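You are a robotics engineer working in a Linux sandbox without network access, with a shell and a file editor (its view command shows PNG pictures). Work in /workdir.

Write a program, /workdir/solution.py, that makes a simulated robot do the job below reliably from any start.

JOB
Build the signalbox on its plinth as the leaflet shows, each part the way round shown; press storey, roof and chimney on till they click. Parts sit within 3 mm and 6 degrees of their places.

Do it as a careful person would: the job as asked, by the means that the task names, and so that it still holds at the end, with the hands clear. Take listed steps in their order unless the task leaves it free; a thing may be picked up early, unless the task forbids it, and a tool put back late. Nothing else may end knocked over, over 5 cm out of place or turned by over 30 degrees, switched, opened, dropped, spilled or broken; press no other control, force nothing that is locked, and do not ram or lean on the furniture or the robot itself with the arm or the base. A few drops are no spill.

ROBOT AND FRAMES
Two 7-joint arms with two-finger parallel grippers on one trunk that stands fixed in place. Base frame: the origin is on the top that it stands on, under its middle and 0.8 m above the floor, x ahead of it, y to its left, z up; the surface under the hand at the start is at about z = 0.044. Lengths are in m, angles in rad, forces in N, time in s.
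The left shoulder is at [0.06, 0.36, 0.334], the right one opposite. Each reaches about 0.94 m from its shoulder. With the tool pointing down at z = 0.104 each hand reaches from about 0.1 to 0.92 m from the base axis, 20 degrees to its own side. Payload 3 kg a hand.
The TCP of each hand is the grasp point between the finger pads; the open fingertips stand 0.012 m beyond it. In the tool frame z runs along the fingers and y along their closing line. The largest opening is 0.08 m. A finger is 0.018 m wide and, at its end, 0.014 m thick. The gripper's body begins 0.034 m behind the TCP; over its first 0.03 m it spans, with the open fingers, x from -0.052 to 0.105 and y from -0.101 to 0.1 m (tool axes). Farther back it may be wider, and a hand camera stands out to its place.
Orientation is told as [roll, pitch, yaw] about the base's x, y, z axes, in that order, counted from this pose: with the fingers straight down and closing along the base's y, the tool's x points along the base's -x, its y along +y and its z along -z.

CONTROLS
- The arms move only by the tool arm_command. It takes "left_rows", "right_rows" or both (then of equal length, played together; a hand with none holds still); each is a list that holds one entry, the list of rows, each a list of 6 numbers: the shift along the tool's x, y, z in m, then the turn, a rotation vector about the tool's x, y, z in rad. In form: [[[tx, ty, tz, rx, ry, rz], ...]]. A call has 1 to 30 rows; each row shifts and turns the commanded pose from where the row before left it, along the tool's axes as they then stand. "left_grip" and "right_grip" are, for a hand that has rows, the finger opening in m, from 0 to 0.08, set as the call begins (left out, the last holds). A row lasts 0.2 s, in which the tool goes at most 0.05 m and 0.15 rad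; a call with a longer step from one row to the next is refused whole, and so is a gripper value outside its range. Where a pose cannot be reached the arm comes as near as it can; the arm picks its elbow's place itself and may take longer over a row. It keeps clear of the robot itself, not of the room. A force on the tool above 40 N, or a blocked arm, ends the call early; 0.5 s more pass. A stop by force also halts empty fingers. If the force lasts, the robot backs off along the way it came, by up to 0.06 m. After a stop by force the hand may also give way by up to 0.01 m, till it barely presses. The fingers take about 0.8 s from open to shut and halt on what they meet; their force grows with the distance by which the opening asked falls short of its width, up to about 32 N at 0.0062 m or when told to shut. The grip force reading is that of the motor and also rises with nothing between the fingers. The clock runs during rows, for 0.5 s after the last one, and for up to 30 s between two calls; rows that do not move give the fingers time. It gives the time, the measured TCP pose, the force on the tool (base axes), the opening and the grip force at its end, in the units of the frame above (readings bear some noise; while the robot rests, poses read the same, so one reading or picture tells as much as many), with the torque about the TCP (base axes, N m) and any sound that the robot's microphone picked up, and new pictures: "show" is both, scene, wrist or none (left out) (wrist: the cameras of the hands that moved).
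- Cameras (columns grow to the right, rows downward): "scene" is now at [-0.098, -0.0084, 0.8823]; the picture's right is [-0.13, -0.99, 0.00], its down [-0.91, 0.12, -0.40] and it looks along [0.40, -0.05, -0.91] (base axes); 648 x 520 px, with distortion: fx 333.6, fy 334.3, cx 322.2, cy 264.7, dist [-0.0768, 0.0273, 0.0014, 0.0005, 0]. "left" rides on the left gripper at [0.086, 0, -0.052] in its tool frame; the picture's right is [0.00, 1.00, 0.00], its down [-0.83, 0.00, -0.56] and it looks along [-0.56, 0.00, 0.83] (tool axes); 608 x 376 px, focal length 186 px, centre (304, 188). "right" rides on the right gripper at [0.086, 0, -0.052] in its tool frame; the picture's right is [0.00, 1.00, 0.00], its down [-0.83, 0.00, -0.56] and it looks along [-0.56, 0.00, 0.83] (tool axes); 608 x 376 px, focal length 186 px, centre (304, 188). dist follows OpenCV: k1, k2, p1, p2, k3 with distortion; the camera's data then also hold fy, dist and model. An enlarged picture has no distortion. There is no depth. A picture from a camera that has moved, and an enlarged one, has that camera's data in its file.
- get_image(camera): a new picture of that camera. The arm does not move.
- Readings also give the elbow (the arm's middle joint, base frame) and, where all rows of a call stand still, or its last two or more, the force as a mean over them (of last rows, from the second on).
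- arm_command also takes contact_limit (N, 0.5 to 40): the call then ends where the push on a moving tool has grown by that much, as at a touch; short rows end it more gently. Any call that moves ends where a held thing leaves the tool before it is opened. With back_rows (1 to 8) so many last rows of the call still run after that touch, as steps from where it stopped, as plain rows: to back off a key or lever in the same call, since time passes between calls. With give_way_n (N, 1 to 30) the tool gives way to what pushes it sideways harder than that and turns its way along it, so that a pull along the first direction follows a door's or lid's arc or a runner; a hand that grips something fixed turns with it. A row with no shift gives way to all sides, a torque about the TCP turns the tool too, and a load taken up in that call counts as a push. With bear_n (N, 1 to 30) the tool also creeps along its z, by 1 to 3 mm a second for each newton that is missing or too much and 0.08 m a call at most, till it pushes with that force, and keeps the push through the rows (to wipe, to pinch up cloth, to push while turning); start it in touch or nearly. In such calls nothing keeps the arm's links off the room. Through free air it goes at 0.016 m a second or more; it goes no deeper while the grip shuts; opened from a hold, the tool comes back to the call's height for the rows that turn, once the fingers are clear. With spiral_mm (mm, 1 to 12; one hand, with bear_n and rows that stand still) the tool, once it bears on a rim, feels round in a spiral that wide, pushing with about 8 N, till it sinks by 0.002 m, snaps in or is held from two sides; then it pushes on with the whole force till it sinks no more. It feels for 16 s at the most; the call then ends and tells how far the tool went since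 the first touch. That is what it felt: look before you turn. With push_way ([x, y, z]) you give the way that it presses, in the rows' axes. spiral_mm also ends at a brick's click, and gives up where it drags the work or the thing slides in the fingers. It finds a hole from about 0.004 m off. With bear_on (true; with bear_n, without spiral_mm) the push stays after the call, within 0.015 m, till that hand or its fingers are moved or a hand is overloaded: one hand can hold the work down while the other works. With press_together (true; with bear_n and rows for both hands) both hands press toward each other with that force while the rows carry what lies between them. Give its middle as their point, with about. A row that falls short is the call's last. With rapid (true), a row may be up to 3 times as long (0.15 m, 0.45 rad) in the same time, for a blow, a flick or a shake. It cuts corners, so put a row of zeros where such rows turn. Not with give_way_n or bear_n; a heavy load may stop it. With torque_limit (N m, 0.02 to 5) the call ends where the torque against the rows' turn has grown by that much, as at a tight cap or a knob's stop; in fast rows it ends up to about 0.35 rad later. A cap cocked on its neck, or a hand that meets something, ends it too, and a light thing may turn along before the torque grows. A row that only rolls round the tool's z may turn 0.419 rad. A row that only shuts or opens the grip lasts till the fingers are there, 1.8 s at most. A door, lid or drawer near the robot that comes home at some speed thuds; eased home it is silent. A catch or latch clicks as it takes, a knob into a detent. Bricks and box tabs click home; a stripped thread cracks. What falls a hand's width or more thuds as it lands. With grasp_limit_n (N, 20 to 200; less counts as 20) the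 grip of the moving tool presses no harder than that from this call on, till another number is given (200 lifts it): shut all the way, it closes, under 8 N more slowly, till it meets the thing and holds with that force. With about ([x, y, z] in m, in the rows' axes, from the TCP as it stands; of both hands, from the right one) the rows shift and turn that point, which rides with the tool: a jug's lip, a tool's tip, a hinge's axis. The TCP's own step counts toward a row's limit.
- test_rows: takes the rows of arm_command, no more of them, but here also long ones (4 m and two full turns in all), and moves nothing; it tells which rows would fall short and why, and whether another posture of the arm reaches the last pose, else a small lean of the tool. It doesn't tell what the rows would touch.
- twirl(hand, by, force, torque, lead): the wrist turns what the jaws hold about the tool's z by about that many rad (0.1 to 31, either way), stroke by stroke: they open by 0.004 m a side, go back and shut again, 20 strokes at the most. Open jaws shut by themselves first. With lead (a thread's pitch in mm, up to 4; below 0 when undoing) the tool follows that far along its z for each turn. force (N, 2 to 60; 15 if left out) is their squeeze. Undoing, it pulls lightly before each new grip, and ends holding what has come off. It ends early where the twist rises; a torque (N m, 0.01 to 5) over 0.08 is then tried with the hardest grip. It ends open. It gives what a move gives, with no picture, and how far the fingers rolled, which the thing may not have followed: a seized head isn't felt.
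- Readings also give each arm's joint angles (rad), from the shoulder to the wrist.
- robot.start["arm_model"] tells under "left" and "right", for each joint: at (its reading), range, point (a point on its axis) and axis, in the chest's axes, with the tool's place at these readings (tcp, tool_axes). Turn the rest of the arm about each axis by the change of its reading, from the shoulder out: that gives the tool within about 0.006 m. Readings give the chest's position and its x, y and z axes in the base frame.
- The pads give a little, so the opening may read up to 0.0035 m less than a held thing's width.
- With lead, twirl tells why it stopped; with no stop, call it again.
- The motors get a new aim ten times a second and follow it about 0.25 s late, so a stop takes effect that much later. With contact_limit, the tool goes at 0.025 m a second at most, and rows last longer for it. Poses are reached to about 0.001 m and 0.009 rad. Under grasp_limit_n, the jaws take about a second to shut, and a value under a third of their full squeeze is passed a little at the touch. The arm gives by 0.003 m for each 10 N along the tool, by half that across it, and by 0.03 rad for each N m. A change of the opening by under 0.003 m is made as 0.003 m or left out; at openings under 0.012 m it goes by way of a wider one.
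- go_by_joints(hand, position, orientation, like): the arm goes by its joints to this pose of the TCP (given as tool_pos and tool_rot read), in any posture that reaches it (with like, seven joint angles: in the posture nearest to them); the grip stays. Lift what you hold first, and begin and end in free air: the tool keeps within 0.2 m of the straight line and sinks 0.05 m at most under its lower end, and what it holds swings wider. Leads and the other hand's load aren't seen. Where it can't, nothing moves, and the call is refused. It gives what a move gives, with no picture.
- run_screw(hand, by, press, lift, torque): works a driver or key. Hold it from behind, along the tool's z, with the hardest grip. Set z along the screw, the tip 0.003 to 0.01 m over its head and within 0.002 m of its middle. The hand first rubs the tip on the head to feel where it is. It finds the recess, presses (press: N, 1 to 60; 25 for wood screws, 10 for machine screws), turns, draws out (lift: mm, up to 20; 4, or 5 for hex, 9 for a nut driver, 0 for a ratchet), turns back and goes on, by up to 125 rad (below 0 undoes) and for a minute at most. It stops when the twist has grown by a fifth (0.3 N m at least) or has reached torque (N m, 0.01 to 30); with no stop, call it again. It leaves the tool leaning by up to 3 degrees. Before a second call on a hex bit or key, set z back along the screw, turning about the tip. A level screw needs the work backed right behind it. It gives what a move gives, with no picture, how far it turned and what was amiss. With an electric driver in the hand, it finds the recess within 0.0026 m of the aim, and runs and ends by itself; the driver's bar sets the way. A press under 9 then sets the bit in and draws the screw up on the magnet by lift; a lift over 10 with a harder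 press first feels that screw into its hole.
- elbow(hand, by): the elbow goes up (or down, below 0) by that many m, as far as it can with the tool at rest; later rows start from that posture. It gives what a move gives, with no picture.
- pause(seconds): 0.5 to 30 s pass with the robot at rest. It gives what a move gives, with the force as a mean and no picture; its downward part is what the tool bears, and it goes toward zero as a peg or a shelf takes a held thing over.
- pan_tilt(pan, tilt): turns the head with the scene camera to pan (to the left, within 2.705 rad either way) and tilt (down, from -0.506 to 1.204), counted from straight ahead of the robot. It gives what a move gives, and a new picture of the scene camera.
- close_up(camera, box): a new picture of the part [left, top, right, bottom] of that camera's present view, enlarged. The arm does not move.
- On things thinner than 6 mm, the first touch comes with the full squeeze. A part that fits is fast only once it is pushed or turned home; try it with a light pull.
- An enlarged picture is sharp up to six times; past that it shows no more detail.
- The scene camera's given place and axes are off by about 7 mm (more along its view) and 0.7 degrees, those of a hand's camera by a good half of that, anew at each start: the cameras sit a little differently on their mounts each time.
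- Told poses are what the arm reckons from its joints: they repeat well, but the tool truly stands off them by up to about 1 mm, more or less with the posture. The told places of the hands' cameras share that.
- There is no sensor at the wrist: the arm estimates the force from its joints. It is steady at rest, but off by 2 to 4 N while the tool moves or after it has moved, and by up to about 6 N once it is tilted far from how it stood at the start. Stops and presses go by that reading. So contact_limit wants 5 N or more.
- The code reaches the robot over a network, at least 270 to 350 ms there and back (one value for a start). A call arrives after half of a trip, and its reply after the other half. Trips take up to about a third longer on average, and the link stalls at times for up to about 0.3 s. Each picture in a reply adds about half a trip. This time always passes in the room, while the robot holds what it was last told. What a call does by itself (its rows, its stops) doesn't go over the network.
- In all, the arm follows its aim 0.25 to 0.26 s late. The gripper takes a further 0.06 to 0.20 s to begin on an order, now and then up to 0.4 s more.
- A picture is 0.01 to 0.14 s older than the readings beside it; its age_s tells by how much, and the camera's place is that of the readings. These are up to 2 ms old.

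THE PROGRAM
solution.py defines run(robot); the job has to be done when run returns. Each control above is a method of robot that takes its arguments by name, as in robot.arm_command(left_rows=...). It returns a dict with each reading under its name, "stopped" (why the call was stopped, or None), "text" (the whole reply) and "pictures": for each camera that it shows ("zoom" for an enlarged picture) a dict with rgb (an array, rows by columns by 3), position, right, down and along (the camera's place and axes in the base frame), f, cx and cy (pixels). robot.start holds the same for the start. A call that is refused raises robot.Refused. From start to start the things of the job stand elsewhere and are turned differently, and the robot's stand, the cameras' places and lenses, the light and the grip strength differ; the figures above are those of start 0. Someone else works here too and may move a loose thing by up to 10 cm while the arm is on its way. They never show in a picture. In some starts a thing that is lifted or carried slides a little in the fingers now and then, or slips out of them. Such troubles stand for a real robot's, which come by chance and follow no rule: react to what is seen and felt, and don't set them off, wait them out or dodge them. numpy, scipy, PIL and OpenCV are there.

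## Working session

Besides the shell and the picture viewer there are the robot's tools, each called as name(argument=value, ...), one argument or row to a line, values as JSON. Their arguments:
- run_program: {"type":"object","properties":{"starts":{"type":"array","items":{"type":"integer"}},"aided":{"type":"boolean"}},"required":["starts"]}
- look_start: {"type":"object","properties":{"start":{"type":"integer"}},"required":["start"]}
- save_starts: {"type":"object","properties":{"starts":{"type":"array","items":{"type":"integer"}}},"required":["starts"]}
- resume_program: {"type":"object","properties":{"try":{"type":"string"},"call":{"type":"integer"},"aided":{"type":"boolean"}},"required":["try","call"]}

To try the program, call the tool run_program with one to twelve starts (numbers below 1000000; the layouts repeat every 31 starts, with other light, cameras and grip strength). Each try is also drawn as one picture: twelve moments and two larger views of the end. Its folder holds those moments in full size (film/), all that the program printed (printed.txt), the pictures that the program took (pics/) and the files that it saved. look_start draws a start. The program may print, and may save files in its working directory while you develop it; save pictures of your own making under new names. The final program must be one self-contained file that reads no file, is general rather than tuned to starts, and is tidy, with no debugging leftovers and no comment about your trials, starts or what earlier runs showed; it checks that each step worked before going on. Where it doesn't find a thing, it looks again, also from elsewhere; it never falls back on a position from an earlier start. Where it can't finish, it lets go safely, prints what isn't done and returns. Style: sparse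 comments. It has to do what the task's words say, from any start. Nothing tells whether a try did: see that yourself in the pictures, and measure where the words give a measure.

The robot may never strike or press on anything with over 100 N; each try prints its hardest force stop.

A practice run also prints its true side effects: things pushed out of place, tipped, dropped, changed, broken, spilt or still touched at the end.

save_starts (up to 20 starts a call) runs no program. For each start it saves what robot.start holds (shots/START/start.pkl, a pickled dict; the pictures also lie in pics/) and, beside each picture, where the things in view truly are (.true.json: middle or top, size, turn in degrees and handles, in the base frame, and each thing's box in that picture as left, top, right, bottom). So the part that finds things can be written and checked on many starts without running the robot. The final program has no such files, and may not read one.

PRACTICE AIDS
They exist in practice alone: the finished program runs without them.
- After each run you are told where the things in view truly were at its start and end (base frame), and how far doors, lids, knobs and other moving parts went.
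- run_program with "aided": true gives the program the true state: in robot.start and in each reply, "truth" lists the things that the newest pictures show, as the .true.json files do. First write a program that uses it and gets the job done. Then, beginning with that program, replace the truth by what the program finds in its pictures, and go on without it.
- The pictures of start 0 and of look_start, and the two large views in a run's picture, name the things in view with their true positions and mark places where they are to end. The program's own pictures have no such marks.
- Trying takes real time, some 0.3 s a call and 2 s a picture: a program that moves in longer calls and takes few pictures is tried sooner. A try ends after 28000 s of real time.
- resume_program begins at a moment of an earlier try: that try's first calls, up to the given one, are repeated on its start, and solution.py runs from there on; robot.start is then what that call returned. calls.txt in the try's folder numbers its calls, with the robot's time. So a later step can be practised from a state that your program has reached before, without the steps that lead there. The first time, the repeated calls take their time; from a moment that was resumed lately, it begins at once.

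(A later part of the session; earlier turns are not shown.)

```bash
cd /workdir && cat src/a_geom.py src/b_arm.py
```

```text
import collections
import contextlib
import copy
import itertools

import cv2
import numpy as np
from scipy.spatial import ConvexHull
from scipy.spatial.transform import Rotation

MM = 1e-3
DEG = np.pi / 180
UP = np.array([0.0, 0.0, 1.0])
DOWN = np.diag([-1.0, 1.0, -1.0, 1.0])


# ---------------------------------------------------------------- poses

def unit(v):
    return v / np.maximum(np.linalg.norm(v, axis=-1, keepdims=True), 1e-12)


def pose(p=(0, 0, 0), turn=(0, 0, 0)):
    T = np.eye(4)
    T[:3, :3] = Rotation.from_rotvec(turn).as_matrix()
    T[:3, 3] = p
    return T


def shift(x=0.0, y=0.0, z=0.0):
    T = np.eye(4)
    T[:3, 3] = x, y, z
    return T


def standing_at(points):
    poses = np.tile(np.eye(4), (len(points), 1, 1))
    poses[:, :3, 3] = points
    return poses


def raised(T, height):
    return shift(z=height) @ T


def rot_x(a):
    return pose(turn=(a, 0, 0))


def rot_y(a):
    return pose(turn=(0, a, 0))


def rot_z(a):
    return pose(turn=(0, 0, a))


def inv(T):
    return np.linalg.inv(T)


def apply(T, p):
    return np.asarray(p) @ T[:3, :3].T + T[:3, 3]


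def turn_of(T):
    return Rotation.from_matrix(T[..., :3, :3]).as_rotvec()


def gap(A, B):
    return np.linalg.norm(A[:3, 3] - B[:3, 3]), np.linalg.norm(turn_of(inv(A) @ B))


def nudge(T, step):
    """Shift T by step[:3] and turn it about its own origin by step[3:], in outer axes."""
    out = pose(turn=step[3:]) @ T
    out[:3, 3] = T[:3, 3] + step[:3]
    return out


def offset(A, B):
    """The step that nudges A onto B."""
    return np.r_[B[:3, 3] - A[:3, 3], turn_of(B @ inv(A))]


def blend(A, B, s):
    return nudge(A, s * offset(A, B))


def heading(T):
    return np.arctan2(T[1, 0], T[0, 0])


# ---------------------------------------------------------------- shapes

GREEN, BRICK, BLACK, SLATE, CREAM, WOOD, BUSY, PLAIN, STEEL = range(9)


def block(xs, ys, zs, colour):
    return np.array(list(itertools.product(xs, ys, zs)), float), colour


def rod(x, y, radii, zs, colour, sides=16):
    a = (np.arange(sides) + 0.5) * 2 * np.pi / sides
    rings = [np.c_[x + r * np.cos(a), y + r * np.sin(a), np.full(sides, z)]
             for r, z in zip(np.broadcast_to(radii, 2), zs)]
    return np.vstack(rings), colour


def rim(xs, ys, zs, width, colour):
    (x0, x1), (y0, y1) = xs, ys
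    return [block(xs, (y0, y0 + width), zs, colour), block(xs, (y1 - width, y1), zs, colour),
            block((x0, x0 + width), (y0 + width, y1 - width), zs, colour),
            block((x1 - width, x1), (y0 + width, y1 - width), zs, colour)]


def mirrored(pieces, sx=(1, -1), sy=(1, -1)):
    return [(v * (a, b, 1), colour) for a in sx for b in sy for v, colour in pieces]


def sphere(n):
    z, a = 1 - (2 * np.arange(n) + 1) / n, np.arange(n) * np.pi * (3 - np.sqrt(5))
    return np.c_[np.sqrt(1 - z * z) * np.cos(a), np.sqrt(1 - z * z) * np.sin(a), z]


OUTLOOKS = sphere(240)


class Shape:
    """A union of coloured convex pieces (given in mm), with sample points on its edges and faces."""

    def __init__(self, pieces, spacing=3.0):
        random = np.random.default_rng(0)
        planes, edges, triangles = [], [], []
        for corners, _ in pieces:
            hull = ConvexHull(corners)
            faces = hull.equations
            triangles.append(np.concatenate([corners[hull.simplices] * MM, faces[:, None, :3]], 1))
            faces = faces[[i for i, f in enumerate(faces) if not (np.abs(faces[:i] - f).max(1) < 1e-6).any()]]
            planes.append(faces * (1, 1, 1, MM))
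            on = np.abs(corners @ faces[:, :3].T + faces[:, 3]) < 1e-6
            for i, j in zip(*np.nonzero(np.triu(on.astype(int) @ on.T == 2, 1))):
                run = corners[j] - corners[i]
                n = int(np.linalg.norm(run) / spacing + random.random())
                edges += [np.r_[(corners[i] + run * (k + 0.5) / n) * MM, unit(run), faces[on[i] & on[j], :3].ravel()]
                          for k in range(n)]
        self.planes = np.vstack(planes)
        self.first = np.cumsum([0] + [len(p) for p in planes[:-1]])
        self.colours = np.array([colour for _, colour in pieces])
        self.corners = np.vstack([v for v, _ in pieces]) * MM
        self.corners = self.corners[ConvexHull(self.corners).vertices]
        self.centre = (self.corners.min(0) + self.corners.max(0)) / 2
        self.radius = np.linalg.norm(self.corners - self.centre, axis=1).max()
        edges = random.permutation(np.array(edges))
        self.points, self.runs, self.normal_a, self.normal_b = np.split(edges[self._are_real(edges)], 4, axis=1)
        self.smooth = (self.normal_a * self.normal_b).sum(1) > 0.85
        self._scatter_spots(np.vstack(triangles), random)
        eyes = self.centre + max(0.25, 2 * self.radius) * OUTLOOKS
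        self.edge_shows = np.array([self.edges_seen(eye, 400) for eye in eyes])
        self.spot_shows = np.array([self.unhidden(eye, self.spots) for eye in eyes])

    def _scatter_spots(self, triangles, random):
        a, b, c, normals = triangles.transpose(1, 0, 2)
        area = np.linalg.norm(np.cross(b - a, c - a), axis=1)
        k = random.choice(len(area), 4000, p=area / area.sum())
        spots = np.einsum('nk,nkj->nj', random.dirichlet((1, 1, 1), len(k)), triangles[k, :3])
        colour = self.colours[self.piece_at(spots - 0.01 * MM * normals[k])]
        bare = (self.piece_at(spots + 0.05 * MM * normals[k]) < 0) & (colour < PLAIN)
        order = np.argsort(random.random(bare.sum()) * np.sqrt(np.bincount(colour[bare])[colour[bare]]))[:200]
        self.spots, self.spot_colours = spots[bare][order], colour[bare][order]

    def piece_at(self, p):
        inside = np.maximum.reduceat(p @ self.planes[:, :3].T + self.planes[:, 3], self.first, axis=1) < 0
        return np.where(inside.any(1), len(self.first) - 1 - inside[:, ::-1].argmax(1), -1)

    def _are_real(self, edges):
        """Drop edges that are buried, or are seams in a flat face of one colour."""
        u = edges[:, 6:9]
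        v = np.cross(edges[:, 3:6], u)
        ring = np.array([self.piece_at(edges[:, :3] + 0.1 * MM * (np.cos(a) * u + np.sin(a) * v))
                         for a in (np.arange(24) + 0.5) * np.pi / 12])
        filled = (ring >= 0).sum(0)
        colour = self.colours[ring]
        mixed = np.where(ring >= 0, colour, 99).min(0) != np.where(ring >= 0, colour, -1).max(0)
        smooth = (edges[:, 6:9] * edges[:, 9:]).sum(1) > 0.85
        return (filled > 0) & (filled < 24) & ((filled != 12) | mixed | smooth)

    def unhidden(self, eye, points):
        start = (eye @ self.planes[:, :3].T + self.planes[:, 3]).astype(np.float32)
        rate = ((points - eye) @ self.planes[:, :3].T).astype(np.float32)
        rate[rate == 0] = 1e-12
        t = -start / rate
        enter = np.maximum.reduceat(np.where(rate < 0, t, -np.inf), self.first, axis=1)
        leave = np.minimum.reduceat(np.where(rate > 0, t, np.inf), self.first, axis=1)
        hit = np.where(enter < leave - 1e-5, enter, np.inf).min(1)
        return (1 - hit) * np.linalg.norm(points - eye, axis=1) < 0.3 * MM

    def edges_seen(self, eye, count=None):
        part = slice(count)
        facing_a, facing_b = (((eye - self.points[part]) * n[part]).sum(1) > 0 for n in (self.normal_a, self.normal_b))
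        return self.unhidden(eye, self.points[part]) & np.where(self.smooth[part], facing_a != facing_b, facing_a | facing_b)


# ---------------------------------------------------------------- collision boxes

def solid(xs, ys, zs, T=np.eye(4)):
    """An oriented box (given in mm) as one row: centre, axes, half sizes."""
    span = np.array([xs, ys, zs]) * MM
    return np.r_[apply(T, span.mean(1)), T[:3, :3].ravel(), np.abs(span[:, 1] - span[:, 0]) / 2]


def split(boxes):
    return boxes[..., :3], boxes[..., 3:12].reshape(*boxes.shape[:-1], 3, 3), boxes[..., 12:]


def carried(T, boxes):
    c, R, h = split(np.asarray(boxes))
    turn = T[..., None, :3, :3]
    c = (turn @ c[..., None])[..., 0] + T[..., None, :3, 3]
    return np.concatenate([c, (turn @ R).reshape(*c.shape[:-1], 9), np.broadcast_to(h, c.shape)], -1)


def point_distance(points, boxes):
    c, R, h = split(boxes)
    local = points @ R.transpose(1, 0, 2).reshape(3, -1) - np.einsum('bi,bij->bj', c, R).ravel()
    out = np.abs(local.reshape(*points.shape[:-1], len(boxes), 3)) - h
    return np.sqrt((np.maximum(out, 0) ** 2).sum(-1)) + np.minimum(out.max(-1), 0)


def separation(moving, fixed, enough=0.03):
    """Least separating-axis gap between each set of moving boxes and the fixed boxes."""
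    least = np.full(len(moving), enough)
    if not len(fixed):
        return least
    reach = np.linalg.norm(moving[..., 12:], axis=-1)[..., None]
    n, i, j = np.nonzero(point_distance(moving[..., :3], fixed) < reach + enough)
    (ca, Ra, ha), (cb, Rb, hb) = split(moving[n, i]), split(fixed[j])
    R = Ra.transpose(0, 2, 1) @ Rb
    t = ((cb - ca)[:, None] @ Ra)[:, 0]
    A = np.abs(R)
    gaps = [np.abs(t) - ha - (A @ hb[..., None])[..., 0],
            np.abs((t[:, None] @ R)[:, 0]) - hb - (ha[:, None] @ A)[:, 0]]
    p, q = [1, 2, 0], [2, 0, 1]
    for k, u, v in zip(range(3), p, q):
        length = np.sqrt(np.maximum(1 - R[:, k] ** 2, 0))
        apart = (np.abs(t[:, [v]] * R[:, u] - t[:, [u]] * R[:, v]) - ha[:, [u]] * A[:, v] - ha[:, [v]] * A[:, u]
                 - hb[:, p] * A[:, k][:, q] - hb[:, q] * A[:, k][:, p])
        gaps.append(np.where(length > 0.02, apart / np.maximum(length, 0.02), -1))
    np.minimum.at(least, n, np.hstack(gaps).max(1))
    return least


NOTHING = np.zeros((0, 15))
PALM = np.array([
    solid((-20, 20), (-102, 102), (-108, -34)),
    solid((-53, -20), (-18, 18), (-80, -40)),
    solid((-14, 14), (-15, 15), (-14, 14), shift(0.092, 0, -0.064) @ rot_y(-34 * DEG)),
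    solid((-32, 32), (-6, 6), (-6, 6), shift(0.056, 0, -0.084) @ rot_y(-20 * DEG)),
    solid((-45, 45), (-45, 45), (-160, -96)),
    solid((-12, 12), (-104, 104), (-128, -108)),
    solid((-75, -20), (-75, 75), (-150, -108)),
])


def finger_boxes(width):
    w = width / MM / 2
    return np.array([box for s in (1, -1) for box in (
        solid((-9, 9), (s * w, s * (w + 14.5)), (-8, 12)),
        solid((-10, 10), (s * (w + 6), s * (w + 21)), (-18, -8)),
        solid((-10.5, 10.5), (s * (w + 6), s * (w + 27)), (-34, -18)))])


def hand_boxes(width):
    return np.vstack([PALM, finger_boxes(width)])


ROBOT_BOXES = np.array(
    [solid((-70, 50), (-50, 50), (0, 130)), solid((-25, 25), (-25, 25), (100, 950), rot_y(-9 * DEG))]
    + [box for y in (360, -360) for box in (solid((-100, 135), (y - 95, y + 95), (0, 35)),
                                            solid((-70, 130), (y - 72, y + 72), (0, 150)),
                                            solid((-5, 125), (y - 65, y + 65), (0, 280)))])


# ---------------------------------------------------------------- arm kinematics

def turn_between(axis, u, v):
    return np.arctan2(np.cross(u, v) @ axis, (u * v).sum(-1) - (u @ axis) * (v @ axis))


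def two_turns(outer, inner, u, v, side):
    """Angles about two axes at right angles that take u to v, and whether there are any."""
    along_outer, along_inner = v @ outer, u @ inner
    rest = (v * v).sum(-1) - along_outer ** 2 - along_inner ** 2
    between = (np.multiply.outer(along_outer, outer) + np.multiply.outer(along_inner, inner)
               + np.multiply.outer(side * np.sqrt(np.abs(rest)), np.cross(outer, inner)))
    return turn_between(outer, between, v), turn_between(inner, u, between), rest > 0


class Kinematics:
    def __init__(self, model, chest):
        self.zero = np.array(model['at'])
        self.low, self.high = np.array(model['range']).T
        self.axes = unit(np.array(model['axis']))
        self.points = np.array(model['point']) + chest
        self.tool = np.eye(4)
        self.tool[:3, :3] = Rotation.from_matrix(np.array(model['tool_axes']).T).as_matrix()
        self.tool[:3, 3] = np.array(model['tcp']) + chest
        self.cross = np.array([np.cross(np.eye(3), a) for a in self.axes])
        self._place_balls()

    def _place_balls(self):
        shoulder, _, upper, elbow, wrist = self.points[:5]
        a = self.axes
        fore = a[4] * np.sign(a[4] @ (wrist - elbow))
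        balls = [(0, shoulder + s * 0.06 * a[1], 0.072) for s in (1, -1)]
        balls += [(1, shoulder + s * (upper - shoulder), 0.062) for s in (0.35, 0.6, 0.85)]
        balls += [(2, elbow + s * 0.055 * a[3], 0.068) for s in (1, -1)]
        balls += [(4, wrist - back * fore - out * a[5], r) for back, out, r in (
            (0.34, 0, 0.062), (0.28, 0, 0.062), (0.21, 0, 0.06), (0.14, 0.04, 0.05),
            (0.07, 0.07, 0.045), (0, 0.07, 0.058), (0, 0, 0.055))]
        balls += [(5, apply(self.tool, (0, 0, z)), 0.05) for z in (-0.19, -0.25)]
        balls += [(5, (wrist + apply(self.tool, (0, 0, -0.21))) / 2, 0.055)]
        self.arm_balls = len(balls)
        balls += [(6, apply(self.tool, p), r) for p, r in (
            ((0, 0, -0.135), 0.06), ((0, 0, -0.07), 0.055), ((0, 0.07, -0.075), 0.048),
            ((0, -0.07, -0.075), 0.048), ((0.09, 0, -0.065), 0.028),
            ((0, 0.04, -0.008), 0.03), ((0, -0.04, -0.008), 0.03))]
        self.ball_link, self.ball_at, self.ball_size = (np.array(x) for x in zip(*balls))

    def spin(self, joint, angles):
        t, K = np.asarray(angles)[:, None, None], self.cross[joint]
        return np.eye(3) + np.sin(t) * K + (1 - np.cos(t)) * (K @ K)

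    def frames(self, q):
        t = (np.atleast_2d(q) - self.zero)[..., None, None]
        G = np.zeros((len(t), 7, 4, 4))
        G[..., :3, :3] = np.eye(3) + np.sin(t) * self.cross + (1 - np.cos(t)) * (self.cross @ self.cross)
        G[..., :3, 3] = self.points - (G[..., :3, :3] @ self.points[..., None])[..., 0]
        G[..., 3, 3] = 1
        for i in range(1, 7):
            G[:, i] = G[:, i - 1] @ G[:, i]
        return G

    def forward(self, q):
        return self.frames(q)[:, 6] @ self.tool

    def balls(self, q):
        G = self.frames(q)[:, self.ball_link]
        return (G[..., :3, :3] @ self.ball_at[..., None])[..., 0] + G[..., :3, 3]

    def follow(self, goals, q, steps=6):
        """Postures that the arm comes to when it moves from q to nearby tool poses, and whether it gets there."""
        q = q + np.zeros((len(goals), 1))
        for k in range(steps + 1):
            G = self.frames(q)
            T = G[:, 6] @ self.tool
            error = np.c_[goals[:, :3, 3] - T[:, :3, 3],
                          0.3 * turn_of(goals[:, :3, :3] @ T[:, :3, :3].transpose(0, 2, 1))]
            if k == steps:
                return q, np.linalg.norm(error, axis=1) < 0.001
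            axes = (G[..., :3, :3] @ self.axes[..., None])[..., 0]
            points = (G[..., :3, :3] @ self.points[..., None])[..., 0] + G[..., :3, 3]
            Jt = np.concatenate([np.cross(axes, T[:, None, :3, 3] - points), 0.3 * axes], 2)
            step = (Jt @ np.linalg.solve(Jt.transpose(0, 2, 1) @ Jt + 1e-4 * np.eye(6), error[..., None]))[..., 0]
            q += step / np.maximum(1, np.abs(step).max(1, keepdims=True) / 0.25)
            q = np.clip(q, self.low + 0.03, self.high - 0.03)

    def postures(self, goals, rolls=40):
        """All postures for a batch of tool poses, over a sweep of the last joint: which pose, and joint angles."""
        a, p = self.axes, self.points
        shoulder, elbow, wrist = p[0], p[3], p[4]
        which = np.repeat(np.arange(len(goals)), rolls)
        t7 = np.tile(np.linspace(self.low[6] + 0.1, self.high[6] - 0.1, rolls), len(goals)) - self.zero[6]
        G = (goals @ inv(self.tool))[which]
        R6 = G[:, :3, :3] @ self.spin(6, -t7)
        to_shoulder = shoulder - (R6 @ (wrist - p[6]) + G[:, :3, :3] @ p[6] + G[:, :3, 3])
        fore, upper = wrist - elbow, shoulder - elbow
        bend = (fore @ fore + upper @ upper - (to_shoulder ** 2).sum(1)) / (2 * np.sqrt((fore @ fore) * (upper @ upper)))
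        now = turn_between(a[3], fore, upper)
        t4 = now - np.sign(now) * np.arccos(np.clip(bend, -1, 1))
        R4 = self.spin(3, t4)
        found = []
        for side in (1, -1):
            t5, t6, fits = two_turns(a[4], a[5], (to_shoulder[:, None] @ R6)[:, 0], upper @ R4 - fore, side)
            R3 = R6 @ (R4 @ self.spin(4, t5) @ self.spin(5, t6)).transpose(0, 2, 1)
            for flip in (1, -1):
                t1, t2, _ = two_turns(a[0], a[1], a[2], R3 @ a[2], flip)
                rest = (self.spin(0, t1) @ self.spin(1, t2)).transpose(0, 2, 1) @ R3
                q = self.zero + np.c_[t1, t2, turn_between(a[2], a[1], rest @ a[1]), t4, t5, t6, t7]
                middle = (self.low + self.high) / 2
                q = (q - middle + np.pi) % (2 * np.pi) + middle - np.pi
                good = fits & (np.abs(bend) < 1) & (self.slack(q) > 0.05) & (np.abs(q[:, 2]) < 2.0)
                found.append(np.c_[which, q][good])
        found = np.vstack(found)
        return found[:, 0].astype(int), found[:, 1:]

    def slack(self, q):
        return np.minimum(q - self.low, self.high - q).min(-1)
```

```bash
cd /workdir && cat src/d_motion.py
```

```text
# ---------------------------------------------------------------- motion

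PARKED = np.array([0, -1.05, 0, 2.05, 0, 2.1, 0])
WAYS_OUT = unit(np.array([(0, 0, 1), (-1, 0, 1), (-1, 0, 0.2), (-0.5, 1, 1), (-0.5, -1, 1), (1, 0, 1.5), (0, 1, 0.3), (0, -1, 0.3)]))
DETOURS = standing_at(np.kron([[0.04], [0.09], [0.16], [0.24]], WAYS_OUT[:6]))


class Trouble(Exception):
    pass


class NoWay(Trouble):
    pass


class Shifted(Trouble):
    pass


class Arm:
    def __init__(self, rig, name):
        self.rig, self.name = rig, name
        start = rig.robot.start
        self.kin = Kinematics(start['arm_model'][name], np.array(start['chest position']))
        self.read(start)
        self.aim = self.tool.copy()
        self.opening = self.width
        self.holds, self.hold, self.held_width, self.span = None, None, 0.0, 0.0
        self.mount_error, self.white = np.eye(4), np.ones(3, np.float32)
        self.other = None

    def read(self, reply):
        if self.name + '_tool_pos' in reply:
            turn = Rotation.from_euler('xyz', reply[self.name + '_tool_rot']).as_rotvec()
            self.tool = pose(reply[self.name + '_tool_pos'], turn) @ DOWN
            self.q = np.array(reply[self.name + '_joint angles'])
            self.width = reply[self.name + '_width']
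            self.force = np.array(reply[self.name + '_contact_force'])

    def check_hold(self):
        part = self.holds
        if part is None:
            return
        part.pose = self.tool @ self.hold
        if self.width < 0.0006:
            self.holds, self.aim = None, self.tool.copy()
            part.dropped = True
            part.forget()
            raise Trouble('the %s slipped out of the fingers' % part.name)
        if abs(self.width - self.held_width) > 0.003:
            self.held_width, self.span, self.aim = self.width, self.width, self.tool.copy()
            raise Shifted('the %s shifted in the fingers' % part.name)

    def link_margins(self, q, scene, alone=False):
        """Room that the links have beyond a safety distance: to the scene, to the other arm and to each other."""
        kin, rival = self.kin, self.other.kin
        balls, size = kin.balls(q), kin.ball_size
        links = slice(4, kin.arm_balls)
        free = point_distance(balls[:, links], scene).min(2) - size[links] - 0.008
        shy = size + np.where(np.arange(len(size)) < kin.arm_balls, 0.03, 0.012)
        theirs = np.linalg.norm(balls[:, 2:, None] - rival.balls(PARKED if alone else self.other.q), axis=3) - shy
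        own = np.linalg.norm(balls[:, 11:, None] - balls[:, None, :4], axis=3) - size[:4]
        return np.c_[free.min(1), (theirs.min(2) - shy[2:]).min(1), (own.min(2) - size[11:]).min(1) - 0.018]

    def surroundings(self, scene):
        return np.vstack([scene, carried(self.other.tool, self.other.load())])

    def load(self):
        return NOTHING if self.holds is None else carried(self.hold, self.holds.body)

    def outline(self):
        return np.vstack([hand_boxes(self.width), self.load()])

    def eye(self):
        return self.tool @ CAMERA @ self.mount_error

    def bulk(self):
        """Boxes for the hand and the links as they stand."""
        balls, size = self.kin.balls(self.q)[0, :self.kin.arm_balls], self.kin.ball_size[:self.kin.arm_balls]
        links = np.c_[balls, np.tile(np.eye(3).ravel(), (len(balls), 1)), np.outer(size, [0.8] * 3)]
        return np.vstack([carried(self.tool, hand_boxes(self.width)), links])

    def margins(self, q, scene):
        q, scene = np.atleast_2d(q), self.surroundings(scene)
        return np.c_[separation(carried(self.kin.forward(q), self.outline()), scene), self.link_margins(q, scene)]

    def ease(self, q, scene, alone):
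        """How good each posture is, up to 1; below 0 it won't do."""
        value = np.minimum(self.link_margins(q, self.surroundings(scene), alone).min(1) / 0.03, (self.kin.slack(q) - 0.08) / 0.25)
        return np.minimum(value, 1) / (1 + 0.15 * q[:, 2] ** 2 + 0.04 * q[:, 4] ** 4)

    def nearness(self, q):
        return 1 / (1 + 0.2 * np.abs(q - self.q) @ (1, 1, 1, 1, 1, 1, 0.4))

    @contextlib.contextmanager
    def imagined(self, q):
        """Plan as if the arm stood in that posture."""
        real = self.q, self.tool
        self.q, self.tool = q, self.kin.forward(q)[0]
        try:
            yield
        finally:
            self.q, self.tool = real

    def reach(self, goals, scene, alone=False):
        """The best posture for each tool pose, and its ease."""
        best, ease = np.zeros((len(goals), 7)), np.full(len(goals), -1.0)
        which, q = self.kin.postures(np.asarray(goals)) if len(goals) else ([], [])
        if len(q):
            value = self.ease(q, scene, alone)
            order = np.argsort(value * self.nearness(q) ** (not alone))
            best[which[order]], ease[which[order]] = q[order], value[order]
        return best, ease

    def reach_around(self, goal, ends, scene):
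        """Postures at the ends, from which straight moves pass through the goal; None if there are none."""
        q = self.kin.postures(goal[None], 90)[1]
        if not len(q):
            return None
        value, found = self.ease(q, scene, True), []
        for end in ends:
            there, arrives = self.kin.follow(np.repeat(end[None], len(q), axis=0), q, 8)
            value = np.minimum(value, np.where(arrives, self.ease(there, scene, True) + 0.05, -1))
            found.append(there)
        best = np.argmax(np.minimum(value, 0.6) * self.nearness(q))
        return [there[best] for there in found] if value[best] > 0 else None

    def mileage(self, path):
        steps = np.vstack([np.linspace(a, b, 6) for a, b in zip(path, path[1:])])
        return np.linalg.norm(np.diff(self.kin.forward(steps)[:, :3, 3], axis=0), axis=1).sum() + 0.015 * len(path)

    def route(self, start, goal, scene):
        """Joint waypoints to goal: straight if that is free, else by way of places near the ends, else by a random search."""
        ends = np.array([start, goal])
        tight = self.margins(ends, scene) - 0.001

        def free(a, b):
            steps = np.linspace(a, b, 2 + int(np.abs(b - a).max() / 0.025))
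            away = np.linalg.norm(steps[:, None] - ends, axis=2)[..., None]
            need = np.minimum((tight + np.where(tight > 0, 0.01, 0.1) * away).min(1), (0.015, 0.007, 0, 0))
            return all((self.margins(steps[k::4], scene) > need[k::4]).all() for k in (3, 1, 0, 2) if k < len(steps))

        if free(start, goal):
            return [start, goal]
        trees = []
        for end in ends:
            vias = self.kin.follow(DETOURS @ self.kin.forward(end), end, 8)[0]
            trees.append([[end]] + [[end, via] for via in vias if free(end, via)])
        for mine, theirs in sorted(itertools.product(*trees), key=lambda pair: self.mileage(pair[0] + pair[1][::-1]))[:250]:
            if free(mine[-1], theirs[-1]):
                return mine + theirs[::-1]
        paths = [path for path in (self.explore(trees, free) for _ in range(3)) if path]
        if not paths:
            raise NoWay('no free way for the %s arm' % self.name)
        return min((self.shorten(path, free) for path in paths), key=self.mileage)

    def shorten(self, path, free):
        for _ in range(3):
            path = [q for a, b in zip(path, path[1:]) for q in (a, (a + b) / 2)] + path[-1:]
            kept = [0]
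            while kept[-1] < len(path) - 1:
                i = kept[-1]
                kept.append(next(j for j in range(len(path) - 1, i, -1) if j == i + 1 or free(path[i], path[j])))
            path = [path[i] for i in kept][::-1]
        return path[::-1]

    def explore(self, trees, free):
        """Grow a random tree of paths from each end till the two meet."""
        def grow(tree, aim, strides):
            path = tree[np.linalg.norm(np.array([path[-1] for path in tree]) - aim, axis=1).argmin()]
            for _ in range(strides):
                left = np.linalg.norm(aim - path[-1])
                new = aim if left < 0.4 else path[-1] + (aim - path[-1]) * 0.4 / left
                if not free(path[-1], new):
                    break
                path = path + [new]
                tree.append(path)
                if left < 0.4:
                    break
            return path

        random, trees = self.rig.random, [list(tree) for tree in trees]
        ends = np.array([tree[0][0] for tree in trees])
        low = np.maximum(ends.min(0) - 0.8, self.kin.low + 0.1)
        high = np.minimum(ends.max(0) + 0.8, self.kin.high - 0.1)
        for k in range(800):
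            near = np.clip(random.normal(ends[0] + random.random() * (ends[1] - ends[0]), 0.35), low, high)
            mine = grow(trees[k % 2], near if k % 4 < 2 or k < 40 else random.uniform(low, high), 3)
            theirs = grow(trees[1 - k % 2], mine[-1], 20)
            if np.array_equal(mine[-1], theirs[-1]):
                return (mine + theirs[-2::-1])[::-1 if k % 2 else 1]
        return None

    def way_out(self, q, scene):
        """The posture to which a straight move takes the hand from close among things into the open."""
        tool, lengths = self.kin.forward(q)[0], np.arange(29) * 0.005
        ways = np.vstack([WAYS_OUT, -tool[:3, 2], unit(UP - tool[:3, 2])])
        tracks = standing_at((ways[:, None] * lengths[:, None]).reshape(-1, 3)) @ tool
        room = separation(carried(tracks, self.outline()), self.surroundings(scene), 0.012).reshape(len(ways), -1)
        gain = (room + 3 * np.minimum.accumulate(room, axis=1) - 4 * room[0, 0] - 0.03 * lengths).ravel()
        if gain.max() < 0.003:
            return q
        there, arrives = self.kin.follow(tracks, q, 8)
        links = self.link_margins(np.vstack([q, there]), self.surroundings(scene))
        gain *= arrives & (links[1:] > np.minimum(links[0], 0.005) - 0.002).all(1)
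        return there[gain.argmax()] if gain.max() > 0 else q

    def travel(self, goal, scene):
        """Go to a posture: by the joints through the open, slowly and straight where things are close."""
        start, end = self.way_out(self.q, scene), self.way_out(goal, scene)
        path = self.route(start, end, scene)
        if start is not self.q:
            self.creep(self.kin.forward(start)[0])
        for a, b in zip(path, path[1:]):
            self.swing(a, b)
        if end is not goal:
            self.creep(self.kin.forward(goal)[0])

    def creep(self, goal):
        stopped = self.move(goal, step=0.005, contact_limit=12)
        if stopped or not self.is_at(goal, 0.008):
            raise Trouble('the %s hand met something' % self.name)

    def swing(self, a, b):
        """Go along a straight line of the joints. Where the robot declines, go by halves, and a short stretch by rows."""
        tools = self.kin.forward(np.linspace(a, b, 11))
        track = tools[:, :3, 3]
        bulge = np.linalg.norm(track - np.linspace(track[0], track[-1], 11), axis=1).max()
        sag = min(track[0, 2], track[-1, 2]) - track[:, 2].min()
        if bulge < 0.12 and sag < 0.03:
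            angles = Rotation.from_matrix((tools[-1] @ DOWN)[:3, :3]).as_euler('xyz')
            with contextlib.suppress(self.rig.robot.Refused):
                stopped = self.rig.call('go_by_joints', hand=self.name, position=track[-1].tolist(),
                                        orientation=angles.tolist(), like=b.tolist())['stopped']
                self.aim = self.tool.copy() if stopped else tools[-1]
                if stopped:
                    raise Trouble(stopped)
                return
        if np.abs(b - a).max() > 0.3:
            self.swing(a, (a + b) / 2)
            self.swing((a + b) / 2, b)
        elif self.move(*tools[2::2], step=0.03) or not self.is_at(tools[-1], 0.01):
            raise NoWay('the %s arm did not get through' % self.name)

    def is_at(self, goal, tolerance):
        distance, angle = gap(goal, self.tool)
        return distance < tolerance and angle < 10 * tolerance

    def rows(self, goals, step):
        rows, at = [], self.aim
        for goal in goals:
            distance, angle = gap(at, goal)
            n = max(1, int(np.ceil(max(distance / step, angle / min(0.12, 8 * step)) - 1e-6)))
            track = [blend(at, goal, k / n) for k in range(n + 1)]
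            rows += [np.r_[D[:3, 3], turn_of(D)].tolist() for D in (inv(a) @ b for a, b in zip(track, track[1:]))]
            at = goal
        return rows

    def move(self, *goals, step=0.02, grip=None, **options):
        """Move in straight lines through the tool poses; tells why it stopped, if it did."""
        rows = self.rows(goals, step)
        if grip is not None:
            self.opening = options[self.name + '_grip'] = float(np.clip(grip, 0, 0.08))
        for k in range(0, len(rows), 30):
            reply = self.rig.call('arm_command', **{self.name + '_rows': [rows[k:k + 30]]}, **options)
            if reply['stopped']:
                self.aim = self.tool.copy()
                return reply['stopped']
        self.aim = goals[-1].copy() if self.is_at(goals[-1], 0.006) else self.tool.copy()
        return None

    def bear(self, force, way, rows=6, **options):
        """Push along the way with that force."""
        self.move(*[self.aim] * rows, bear_n=force, push_way=(unit(way) @ self.aim[:3, :3]).tolist(), **options)
        self.aim = self.tool.copy()

    def grip(self, opening, **options):
        return self.move(self.aim, grip=opening, **options)


class Rig:
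    def __init__(self, robot):
        self.robot = robot
        self.random = np.random.default_rng(0)
        self.left, self.right = Arm(self, 'left'), Arm(self, 'right')
        self.left.other, self.right.other = self.right, self.left
        self.arms, self.clicks = [self.left, self.right], 0

    def call(self, control, **arguments):
        reply = getattr(self.robot, control)(**arguments)
        self.clicks += any(line.startswith('heard') and ('snap' in line or 'click' in line) for line in reply['text'].splitlines())
        for arm in self.arms:
            arm.read(reply)
        for arm in self.arms:
            arm.check_hold()
        return reply
```

```bash
cd /workdir && cat src/e_parts.py src/g_grasp.py
```

```text
# ---------------------------------------------------------------- the kit (mm; x toward the stairs, y to the back)

def plinth_pieces():
    post = [block((49, 58), (23, 32), (0, 60), CREAM), block((46, 49), (28.4, 32), (0, 59.4), CREAM),
            block((46, 49.6), (20, 23.6), (0, 59.4), CREAM), block((54.4, 58), (20, 23), (0, 59.4), CREAM)]
    return ([block((-73, 97), (-48, 48), (-10, 0), CREAM)] + mirrored(post)
            + rim((59.6, 87.7), (-41, 31.2), (0, 4.5), 2.75, CREAM))


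def panel(xs, zs, layer, colour):
    return block(xs, (-2 - 0.02 * layer, 2 + 0.02 * layer), zs, colour)


def wall_pieces(half):
    return [block((-half, half), (-2, 2), (0, 59.9), BRICK), block((-half, half), (-2, 2), (59.9, 60), CREAM)]


def window_pieces():
    window = [panel((12.4, 31.6), (18.5, 43.5), 1, CREAM), panel((10.7, 33.3), (43.5, 47), 1, CREAM)]
    window += [panel(xs, zs, 2, BLACK) for xs in ((14.2, 21.2), (22.8, 29.8)) for zs in ((20, 31), (32.7, 43.3))]
    return wall_pieces(48.5) + mirrored(window, sy=(1,))


def door_pieces():
    return wall_pieces(22.5) + [panel((-10.8, 10.8), (1, 49.7), 1, CREAM), panel((-12.3, 12.3), (49.7, 53), 1, CREAM),
                                panel((-9.3, 9.3), (1, 49.7), 2, GREEN)]


def floor_pieces():
    angles = np.arange(17) * np.pi / 8
    ring = [(np.array([(-36 + r * np.cos(a), 11 + r * np.sin(a), z) for r in (7.3, 9.7) for a in pair for z in (9, 14)]), STEEL)
            for pair in zip(angles, angles[1:])]
    return ([block((-58, 58), (-32, 32), (5.1, 9), GREEN), block((-54.1, 54.1), (-26, 26), (8, 9.02), WOOD),
             block((-45.6, 45.6), (-23, 23), (0, 5.1), PLAIN)] + ring
            + mirrored([block((45.7, 52.6), (18.65, 25.5), (9, 13), GREEN)]) + rim((-25, 37), (-18, 0), (9, 17.9), 2.5, BLACK))


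def heater_pieces():
    return ([rod(0, 0, 6.4, (0, 22), BLACK), rod(0, 0, (6.4, 5), (22, 24.5), BLACK), rod(0, 0, 2, (24.5, 43.5), BLACK)]
            + [rod(0, 0, 6.55, (z - 0.5, z + 0.5), BUSY) for z in (6.5, 14.5, 21.5)])


def lever_pieces():
    pieces = [block((-28, 28), (-6, 6), (0, 18), BLACK)]
    for x in (-22.5, -13.5, -4.5, 4.5, 13.5, 22.5):
        pieces += [block((x - 1.7, x + 1.7), (-5.1, 5.1), (17, 18.3), BUSY), rod(x, 0, 1.1, (32.3, 38.3), STEEL),
                   block((x - 1, x + 1), (-1.3, 1.3), (18.3, 32.3), BUSY)]
    return pieces


def storey_pieces():
    def band(zs, colour):
        return rim((-56, 56), (-29, 29), zs, 3, colour)

    pieces = band((0, 21), CREAM) + band((21, 24), GREEN) + band((51, 56), GREEN)
    pieces += mirrored([block((51, 56), (26, 29), (24, 51), CREAM), block((53, 56), (24, 26), (24, 51), CREAM)])
    pieces += mirrored([block((x - 1, x + 1), (26, 29), (24, 51), CREAM) for x in (-36, -18, 0, 18, 36)], sx=(1,))
    pieces += mirrored([block((53, 56), (-1, 1), (24, 51), CREAM)], sy=(1,))
    return pieces + [block((55.5, 56.2), (2, 23), (0, 37.5), GREEN)]


def roof_pieces():
    def gable(half, lift, colour):
        profile = ((-35.6, 5), (35.6, 5), (35.6, 5.4 + lift), (-35.6, 5.4 + lift), (0, 22.4 + lift))
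        return np.array([(x, y, z) for x in (-half, half) for y, z in profile]), colour

    return [gable(62.9, 1, SLATE), gable(63, 0, PLAIN), block((-52, 52), (-25, 25), (0, 5), PLAIN)] + rim((-39, -21), (-9, 9), (18, 34), 4.3, STEEL)


def chimney_pieces():
    tip = np.array([(x * r, y * r, z) for x in (1, -1) for y in (1, -1) for r, z in ((2.9, 0), (4, 1.3), (4, 9))])
    return ([(tip, BRICK), block((-7, 7), (-7, 7), (9, 26.8), BRICK), block((-8, 8), (-8, 8), (26.8, 29.4), CREAM),
             rod(0, 0, (3.9, 3.1), (29.4, 38.7), BRICK), rod(0, 0, 3.7, (38.7, 39.7), BRICK)])


def stairs_pieces():
    pieces = [block((-11, 11), (-33, 33), (0, 6.5), GREEN)]
    for k in range(8):
        y, z = -27.7 + 5.19 * k, 13.6 + 7.2 * k
        back = 33 if k == 7 else y + 5.19
        pieces += [block((-11, 11), (y, back), (6.5, z - 0.8), GREEN), block((-11, 11), (y - 0.6, back), (z - 0.8, z), WOOD)]
    return pieces


STAIRS_SLIDE = 0.028
UPRIGHT = [np.eye(4)]
TOPPLED = [rot_x(np.pi / 2), rot_x(-np.pi / 2), rot_y(np.pi / 2), rot_y(-np.pi / 2), rot_x(np.pi)]
LEANING = [pose(turn=np.arccos(up[2]) * unit(np.cross(up, UP))) for up in sphere(60)]


class Part:
    """A part of the kit. Each face pair is: closing axis, its span, the spans of the other two axes, and a merit."""

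    def __init__(self, name, pieces, colour, turns, body, faces=(), seat=(0, 0, 0), yaw=0, depth=0, base='plinth', top=(0, 0, 0),
                 topples=()):
        self.name, self.colour, self.turns, self.faces, self.base = name, colour, turns, faces, base
        self.shape = Shape(pieces, 1.5 if np.ptp(np.vstack([v for v, _ in pieces]), axis=0).max() < 70 else 2.5)
        self.body = np.array([solid(*spans) for spans in body])
        self.seat, self.depth = shift(*np.multiply(seat, MM)) @ rot_z(yaw * DEG), depth * MM
        self.top, self.topples = np.multiply(top, MM), list(topples)
        self.set_down, self.pose, self.last_seen, self.misses, self.setbacks = self.seat, None, None, [], []
        self.grasps, self.seat_value, self.best, self.stages = None, None, 0, None
        self.clicks, self.clicked, self.fitted, self.dropped = name in ('storey', 'roof', 'chimney'), False, False, False

    def at(self, T):
        twin = copy.copy(self)
        twin.pose = T
        return twin

    def forget(self):
        self.pose, self.last_seen = None, self.middle()

    def trust(self, kind, T):
        """Less for a kind of target that has failed with the present hold, and least for the very same."""
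        return np.prod([0.3 if np.abs(T - failed).max() < 0.3 else 0.7 for failed_kind, failed in self.setbacks if failed_kind == kind])

    def boxes(self):
        return carried(self.pose, self.body)

    def copies(self, T):
        """The poses in which the part looks the same as at T."""
        return T @ np.array([rot_z(k * 2 * np.pi / self.turns) for k in range(self.turns)])

    def middle(self):
        return apply(self.pose, self.shape.centre)

    def outline(self, T=None):
        return apply(self.pose if T is None else T, self.shape.corners)


def plinth_part():
    posts = [((46 * x, 58 * x), (20 * y, 32 * y), (0, 60)) for x in (1, -1) for y in (1, -1)]
    return Part('plinth', plinth_pieces(), CREAM, 1, posts + [((-73, 97), (-48, 48), (-10, 0)), ((59.6, 87.7), (-41, 31.2), (0, 4.5))])


def wall_part(name, pieces, half, seat, yaw):
    spans = ((-half, half), (-2, 2), (0, 60))
    return Part(name, pieces, BRICK, 2, [spans], [(1, spans, 1), (0, spans, 0.6), (2, spans, 0.3)], seat, yaw, 60, top=(0, 0, 60))


def kit_parts():
    slab, slot = ((-58, 58), (-32, 32), (5, 9)), ((-25, 37), (-18, 0), (9, 18))
    drum, frame = ((-6.4, 6.4), (-6.4, 6.4), (0, 22)), ((-28, 28), (-6, 6), (0, 18))
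    storey, socket = ((-56, 56), (-29, 29), (0, 56)), ((-39, -21), (-9, 9), (20, 34))
    eaves, stack = ((-63, 63), (-35.6, 35.6), (5, 7)), ((-7.5, 7.5), (-7.5, 7.5), (9, 29.4))
    flue, landing = ((-3.5, 3.5), (-3.5, 3.5), (0, 39.7)), ((-11, 11), (8.6, 33), (0, 64))
    risers = [((-11, 11), (-28.3 + 5.19 * k, 33), (6.4 + 7.2 * k, 13.6 + 7.2 * k)) for k in (0, 4, 6)]
    steps = [((-11, 11), (y, 33), (0, z)) for y, z in ((-33, 6.5), (-28.3, 20.8), (-17.9, 35.2), (-7.5, 49.6), (2.8, 64))]
    slopes = [((-63, 63), (-y, y), (5, z)) for y, z in ((27, 14.7), (18, 19.1), (9, 23.4))]
    parts = [
        wall_part('long blind wall', wall_pieces(48.5), 48.5, (0, 26, 0), 0),
        wall_part('short blind wall', wall_pieces(22.5), 22.5, (52, 0, 0), 90),
        wall_part('window wall', window_pieces(), 48.5, (0, -26, 0), 0),
        wall_part('door wall', door_pieces(), 22.5, (-52, 0, 0), 90),
        Part('floor', floor_pieces(), GREEN, 1, [slab, slot, ((-45.6, 45.6), (-23, 23), (0, 5)), ((-46, -26), (1, 21), (9, 14))],
             [(1, slot, 1), (1, slab, 1), (0, slot, 0.8)], (0, 0, 55), depth=5, top=(6, -9, 18)),
        Part('heater', heater_pieces(), BLACK, 16, [drum, ((-2, 2), (-2, 2), (22, 43.5))], [(1, ((-1, 1),) + drum[1:], 1)],
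             (-36, 11, 64.6), depth=5, base='floor', top=(0, 0, 43.5)),
        Part('lever frame', lever_pieces(), BLACK, 2, [frame, ((-24, 24), (-1.3, 1.3), (18, 38.3))], [(1, frame, 1), (0, frame, 0.5), (0, frame[:2] + ((11, 18),), 0.7)],
             (6, -9, 64.8), depth=9, base='floor', top=(0, 0, 38.3), topples=TOPPLED[:1]),
        Part('storey', storey_pieces(), GREEN, 1, [storey], [(1, storey, 1)], (0, 0, 64), depth=4, base='floor', top=(0, 0, 56)),
        Part('roof', roof_pieces(), SLATE, 1, [eaves, socket, ((-63, 63), (-35.6, 35.6), (5, 10.4)), ((-52, 52), (-25, 25), (0, 5))] + slopes,
             [(1, socket, 1), (1, eaves, 0.7), (0, socket, 0.7)], (0, 0, 115.7), depth=4.5, base='storey', top=(0, 0, 23.4)),
        Part('chimney', chimney_pieces(), BRICK, 4, [stack, flue], [(1, stack, 1), (2, flue, 0.7)],
             (-30, 0, 140.6), depth=9, base='roof', top=(0, 0, 39.7), topples=TOPPLED[:1]),
        Part('stairs', stairs_pieces(), GREEN, 1, steps, [(0, ((-11, 11), (-33, 33), (0, 64)), 1), (2, landing, 0.8)] + [(1, riser, 0.7) for riser in risers], (73.65, -4.9, 0), depth=4.5, top=(0, 20, 64), topples=TOPPLED[2:4]),
    ]
    parts[-1].set_down = parts[-1].seat @ shift(y=0.033 - STAIRS_SLIDE) @ rot_x(-np.arctan(0.0045 / (0.0664 - STAIRS_SLIDE))) @ shift(y=-0.033)
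    return parts


# ---------------------------------------------------------------- grasps

PICK_PLAY, SEAT_PLAY = 0.01, 0.006
SKEWS = [(a * DEG, 0, 0) for a in (-15, 15, -30, 30)] + [(0, 0, a * DEG) for a in (-15, 15, -30, 30, -45, 45)]

Grasps = collections.namedtuple('Grasps', 'tool width merit family')


def pad_patches(flat):
    """Places of a finger pad on a face whose points are given in the tool's x and z: TCP, the points touched, depth."""
    low, high = flat[:, 0].min(), flat[:, 0].max()
    middle, spread = (low + high) / 2, (high - low) / 2
    for x in middle + np.linspace(-1, 1, 7 if spread > 0.012 else 5) * max(spread - 0.005, 0.006):
        band = flat[np.abs(flat[:, 0] - x) < 0.009]
        for depth in np.array([2.5, 4, 5.5, 7, 9, 11.5, 14, 18, 24, 32]) * MM:
            tip = band[:, 1].min() + depth
            patch = band[np.abs(band[:, 1] - tip + 0.01) < 0.01]
            if len(patch) > 5:
                yield np.array([x, tip - 0.012]), patch, depth


def grasps_of(part):
    """Tool poses in the part's frame. Those of one family differ only in place."""
    found, family = [], itertools.count()
    for axis, spans, merit in part.faces:
        spans = np.array(spans) * MM
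        ticks = [[span.mean()] if k == axis else np.arange(span[0] + MM / 2, span[1], MM) for k, span in enumerate(spans)]
        face = np.stack(np.meshgrid(*ticks), -1).reshape(-1, 3)
        face = face[point_distance(face, part.body).min(1) < 0]
        width, upright = np.ptp(spans[axis]), pose()
        upright[:3, :3] = np.roll(np.eye(3), axis - 1, axis=0)
        for angle in np.add.outer([0, 90, 180, 270], [-6, 0, 6, 15, 30, 45, 60, 75]).ravel() * DEG:
            turn, kin = upright @ rot_y(angle), (next(family), next(family))
            local = face @ turn[:3, :3]
            for tcp, patch, depth in pad_patches(local[:, ::2]):
                centre = patch.mean(0)
                lever = np.linalg.norm(centre - (part.shape.centre @ turn[:3, :3])[::2])
                value = (merit * min(1, np.sqrt(patch.var(0).sum()) / 0.006) * min(1, depth / 0.009) ** 0.5
                         / (1 + (lever / 0.05) ** 2) / (1 + ((centre[0] - tcp[0]) / 0.008) ** 2))
                tool = turn @ shift(tcp[0], local[0, 1], tcp[1])
                found += [(tool, width, value, kin[0]), (tool @ np.diag([-1, -1, 1, 1]), width, value, kin[1])]
    grasps = Grasps(*map(np.array, zip(*found)))
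    free = (hand_room(grasps.tool, grasps.width + 0.001, part.body, False) > 0) & (hand_room(grasps.tool, None, part.body) > 0.004) & (grasps.merit > 0.1)
    free &= grasps.width < 0.074
    return Grasps(*(field[free] for field in grasps))


def hand_room(tools, openings, boxes, palm=True):
    """The gap between the boxes and the hand at each tool pose; without openings, the fingers are left out."""
    room = np.full(len(tools), 0.012)
    if not len(tools):
        return room
    middle = tools[:, :3, 3].mean(0)
    boxes = boxes[point_distance(middle[None], boxes)[0] < 0.2 + np.linalg.norm(tools[:, :3, 3] - middle, axis=1).max()]
    for opening in [None] if openings is None else np.unique(openings):
        hand = np.vstack([PALM if palm else NOTHING, NOTHING if opening is None else finger_boxes(opening)])
        which = np.flatnonzero(openings == opening) if opening is not None else np.arange(len(tools))
        for batch in np.array_split(which, 1 + len(which) // 500):
            room[batch] = separation(carried(tools[batch], hand), boxes, 0.012)
    return room


def skewed(part, grasps, skew):
    """The grasps with the hand turned askew and opened wider, so that the part comes round as the fingers shut."""
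    tools = grasps.tool @ shift(z=0.005) @ pose(turn=skew) @ shift(z=-0.005)
    angle = np.linalg.norm(skew)
    widths = np.round(grasps.width / np.cos(angle) + 0.018 * np.tan(angle), 3)
    free = (widths < 0.075) & (hand_room(tools, opened(widths, PICK_PLAY), part.body) > 0.0015)
    return Grasps(tools, widths, grasps.merit * free / (1 + grasps.width / 0.02 * angle / 0.3), grasps.family)


def opened(width, play):
    return np.clip(width + play, 0.013, 0.08)


def side_by_side(tool, width, tools, widths):
    """How well a hand at each of the tool poses can come and go while another at the tool pose holds the same part."""
    backs = standing_at(np.outer((0, -0.02, -0.05), UP))
    boxes = carried(tool @ backs, hand_boxes(opened(width, PICK_PLAY))).reshape(-1, 15)
    value = np.clip(10 * np.linalg.norm((tools - tool)[:, :3] @ (0, 0, -0.22, 1), axis=1) - 1.8, 0, 1)
    for back in backs:
        k = np.flatnonzero(value)
        value[k] = np.clip((hand_room(tools[k] @ back, opened(widths[k], PICK_PLAY), boxes) - 0.003) / 0.007, 0, value[k])
    return value


def pushes(tools, opening=0.0):
    """Ways to push with the fingertips, given as their poses in the part's frame."""
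    tools = np.array([tool @ shift(z=-0.012) @ rot_z(flip) for tool in tools for flip in (0, np.pi)])
    return Grasps(tools, np.full(len(tools), opening), np.ones(len(tools)), np.arange(len(tools)))


def squared(hold, grasp):
    """A part's pose in the hand, once the pads have turned and centred it as the grasp has it."""
    stray = hold @ grasp
    return shift(stray[0, 3], 0, stray[2, 3]) @ rot_y(turn_of(stray)[1]) @ inv(grasp)


SLIPS = np.array([shift(x * MM, 0, z * MM) @ rot_y(a * DEG) for x in range(-10, 11, 2) for z in range(-6, 17, 2)
                  for a in (-45, -38, -31, -25, -20, -15, -11, -7, -3, 0, 3, 7, 11, 15, 20, 25, 31, 38, 45)])
WIDE_SLIPS = np.array([shift(x * MM, 0, z * MM) @ rot_y(a * DEG) for x in range(-24, 25, 3) for z in range(-9, 31, 3) for a in range(-120, 121, 6)])
```

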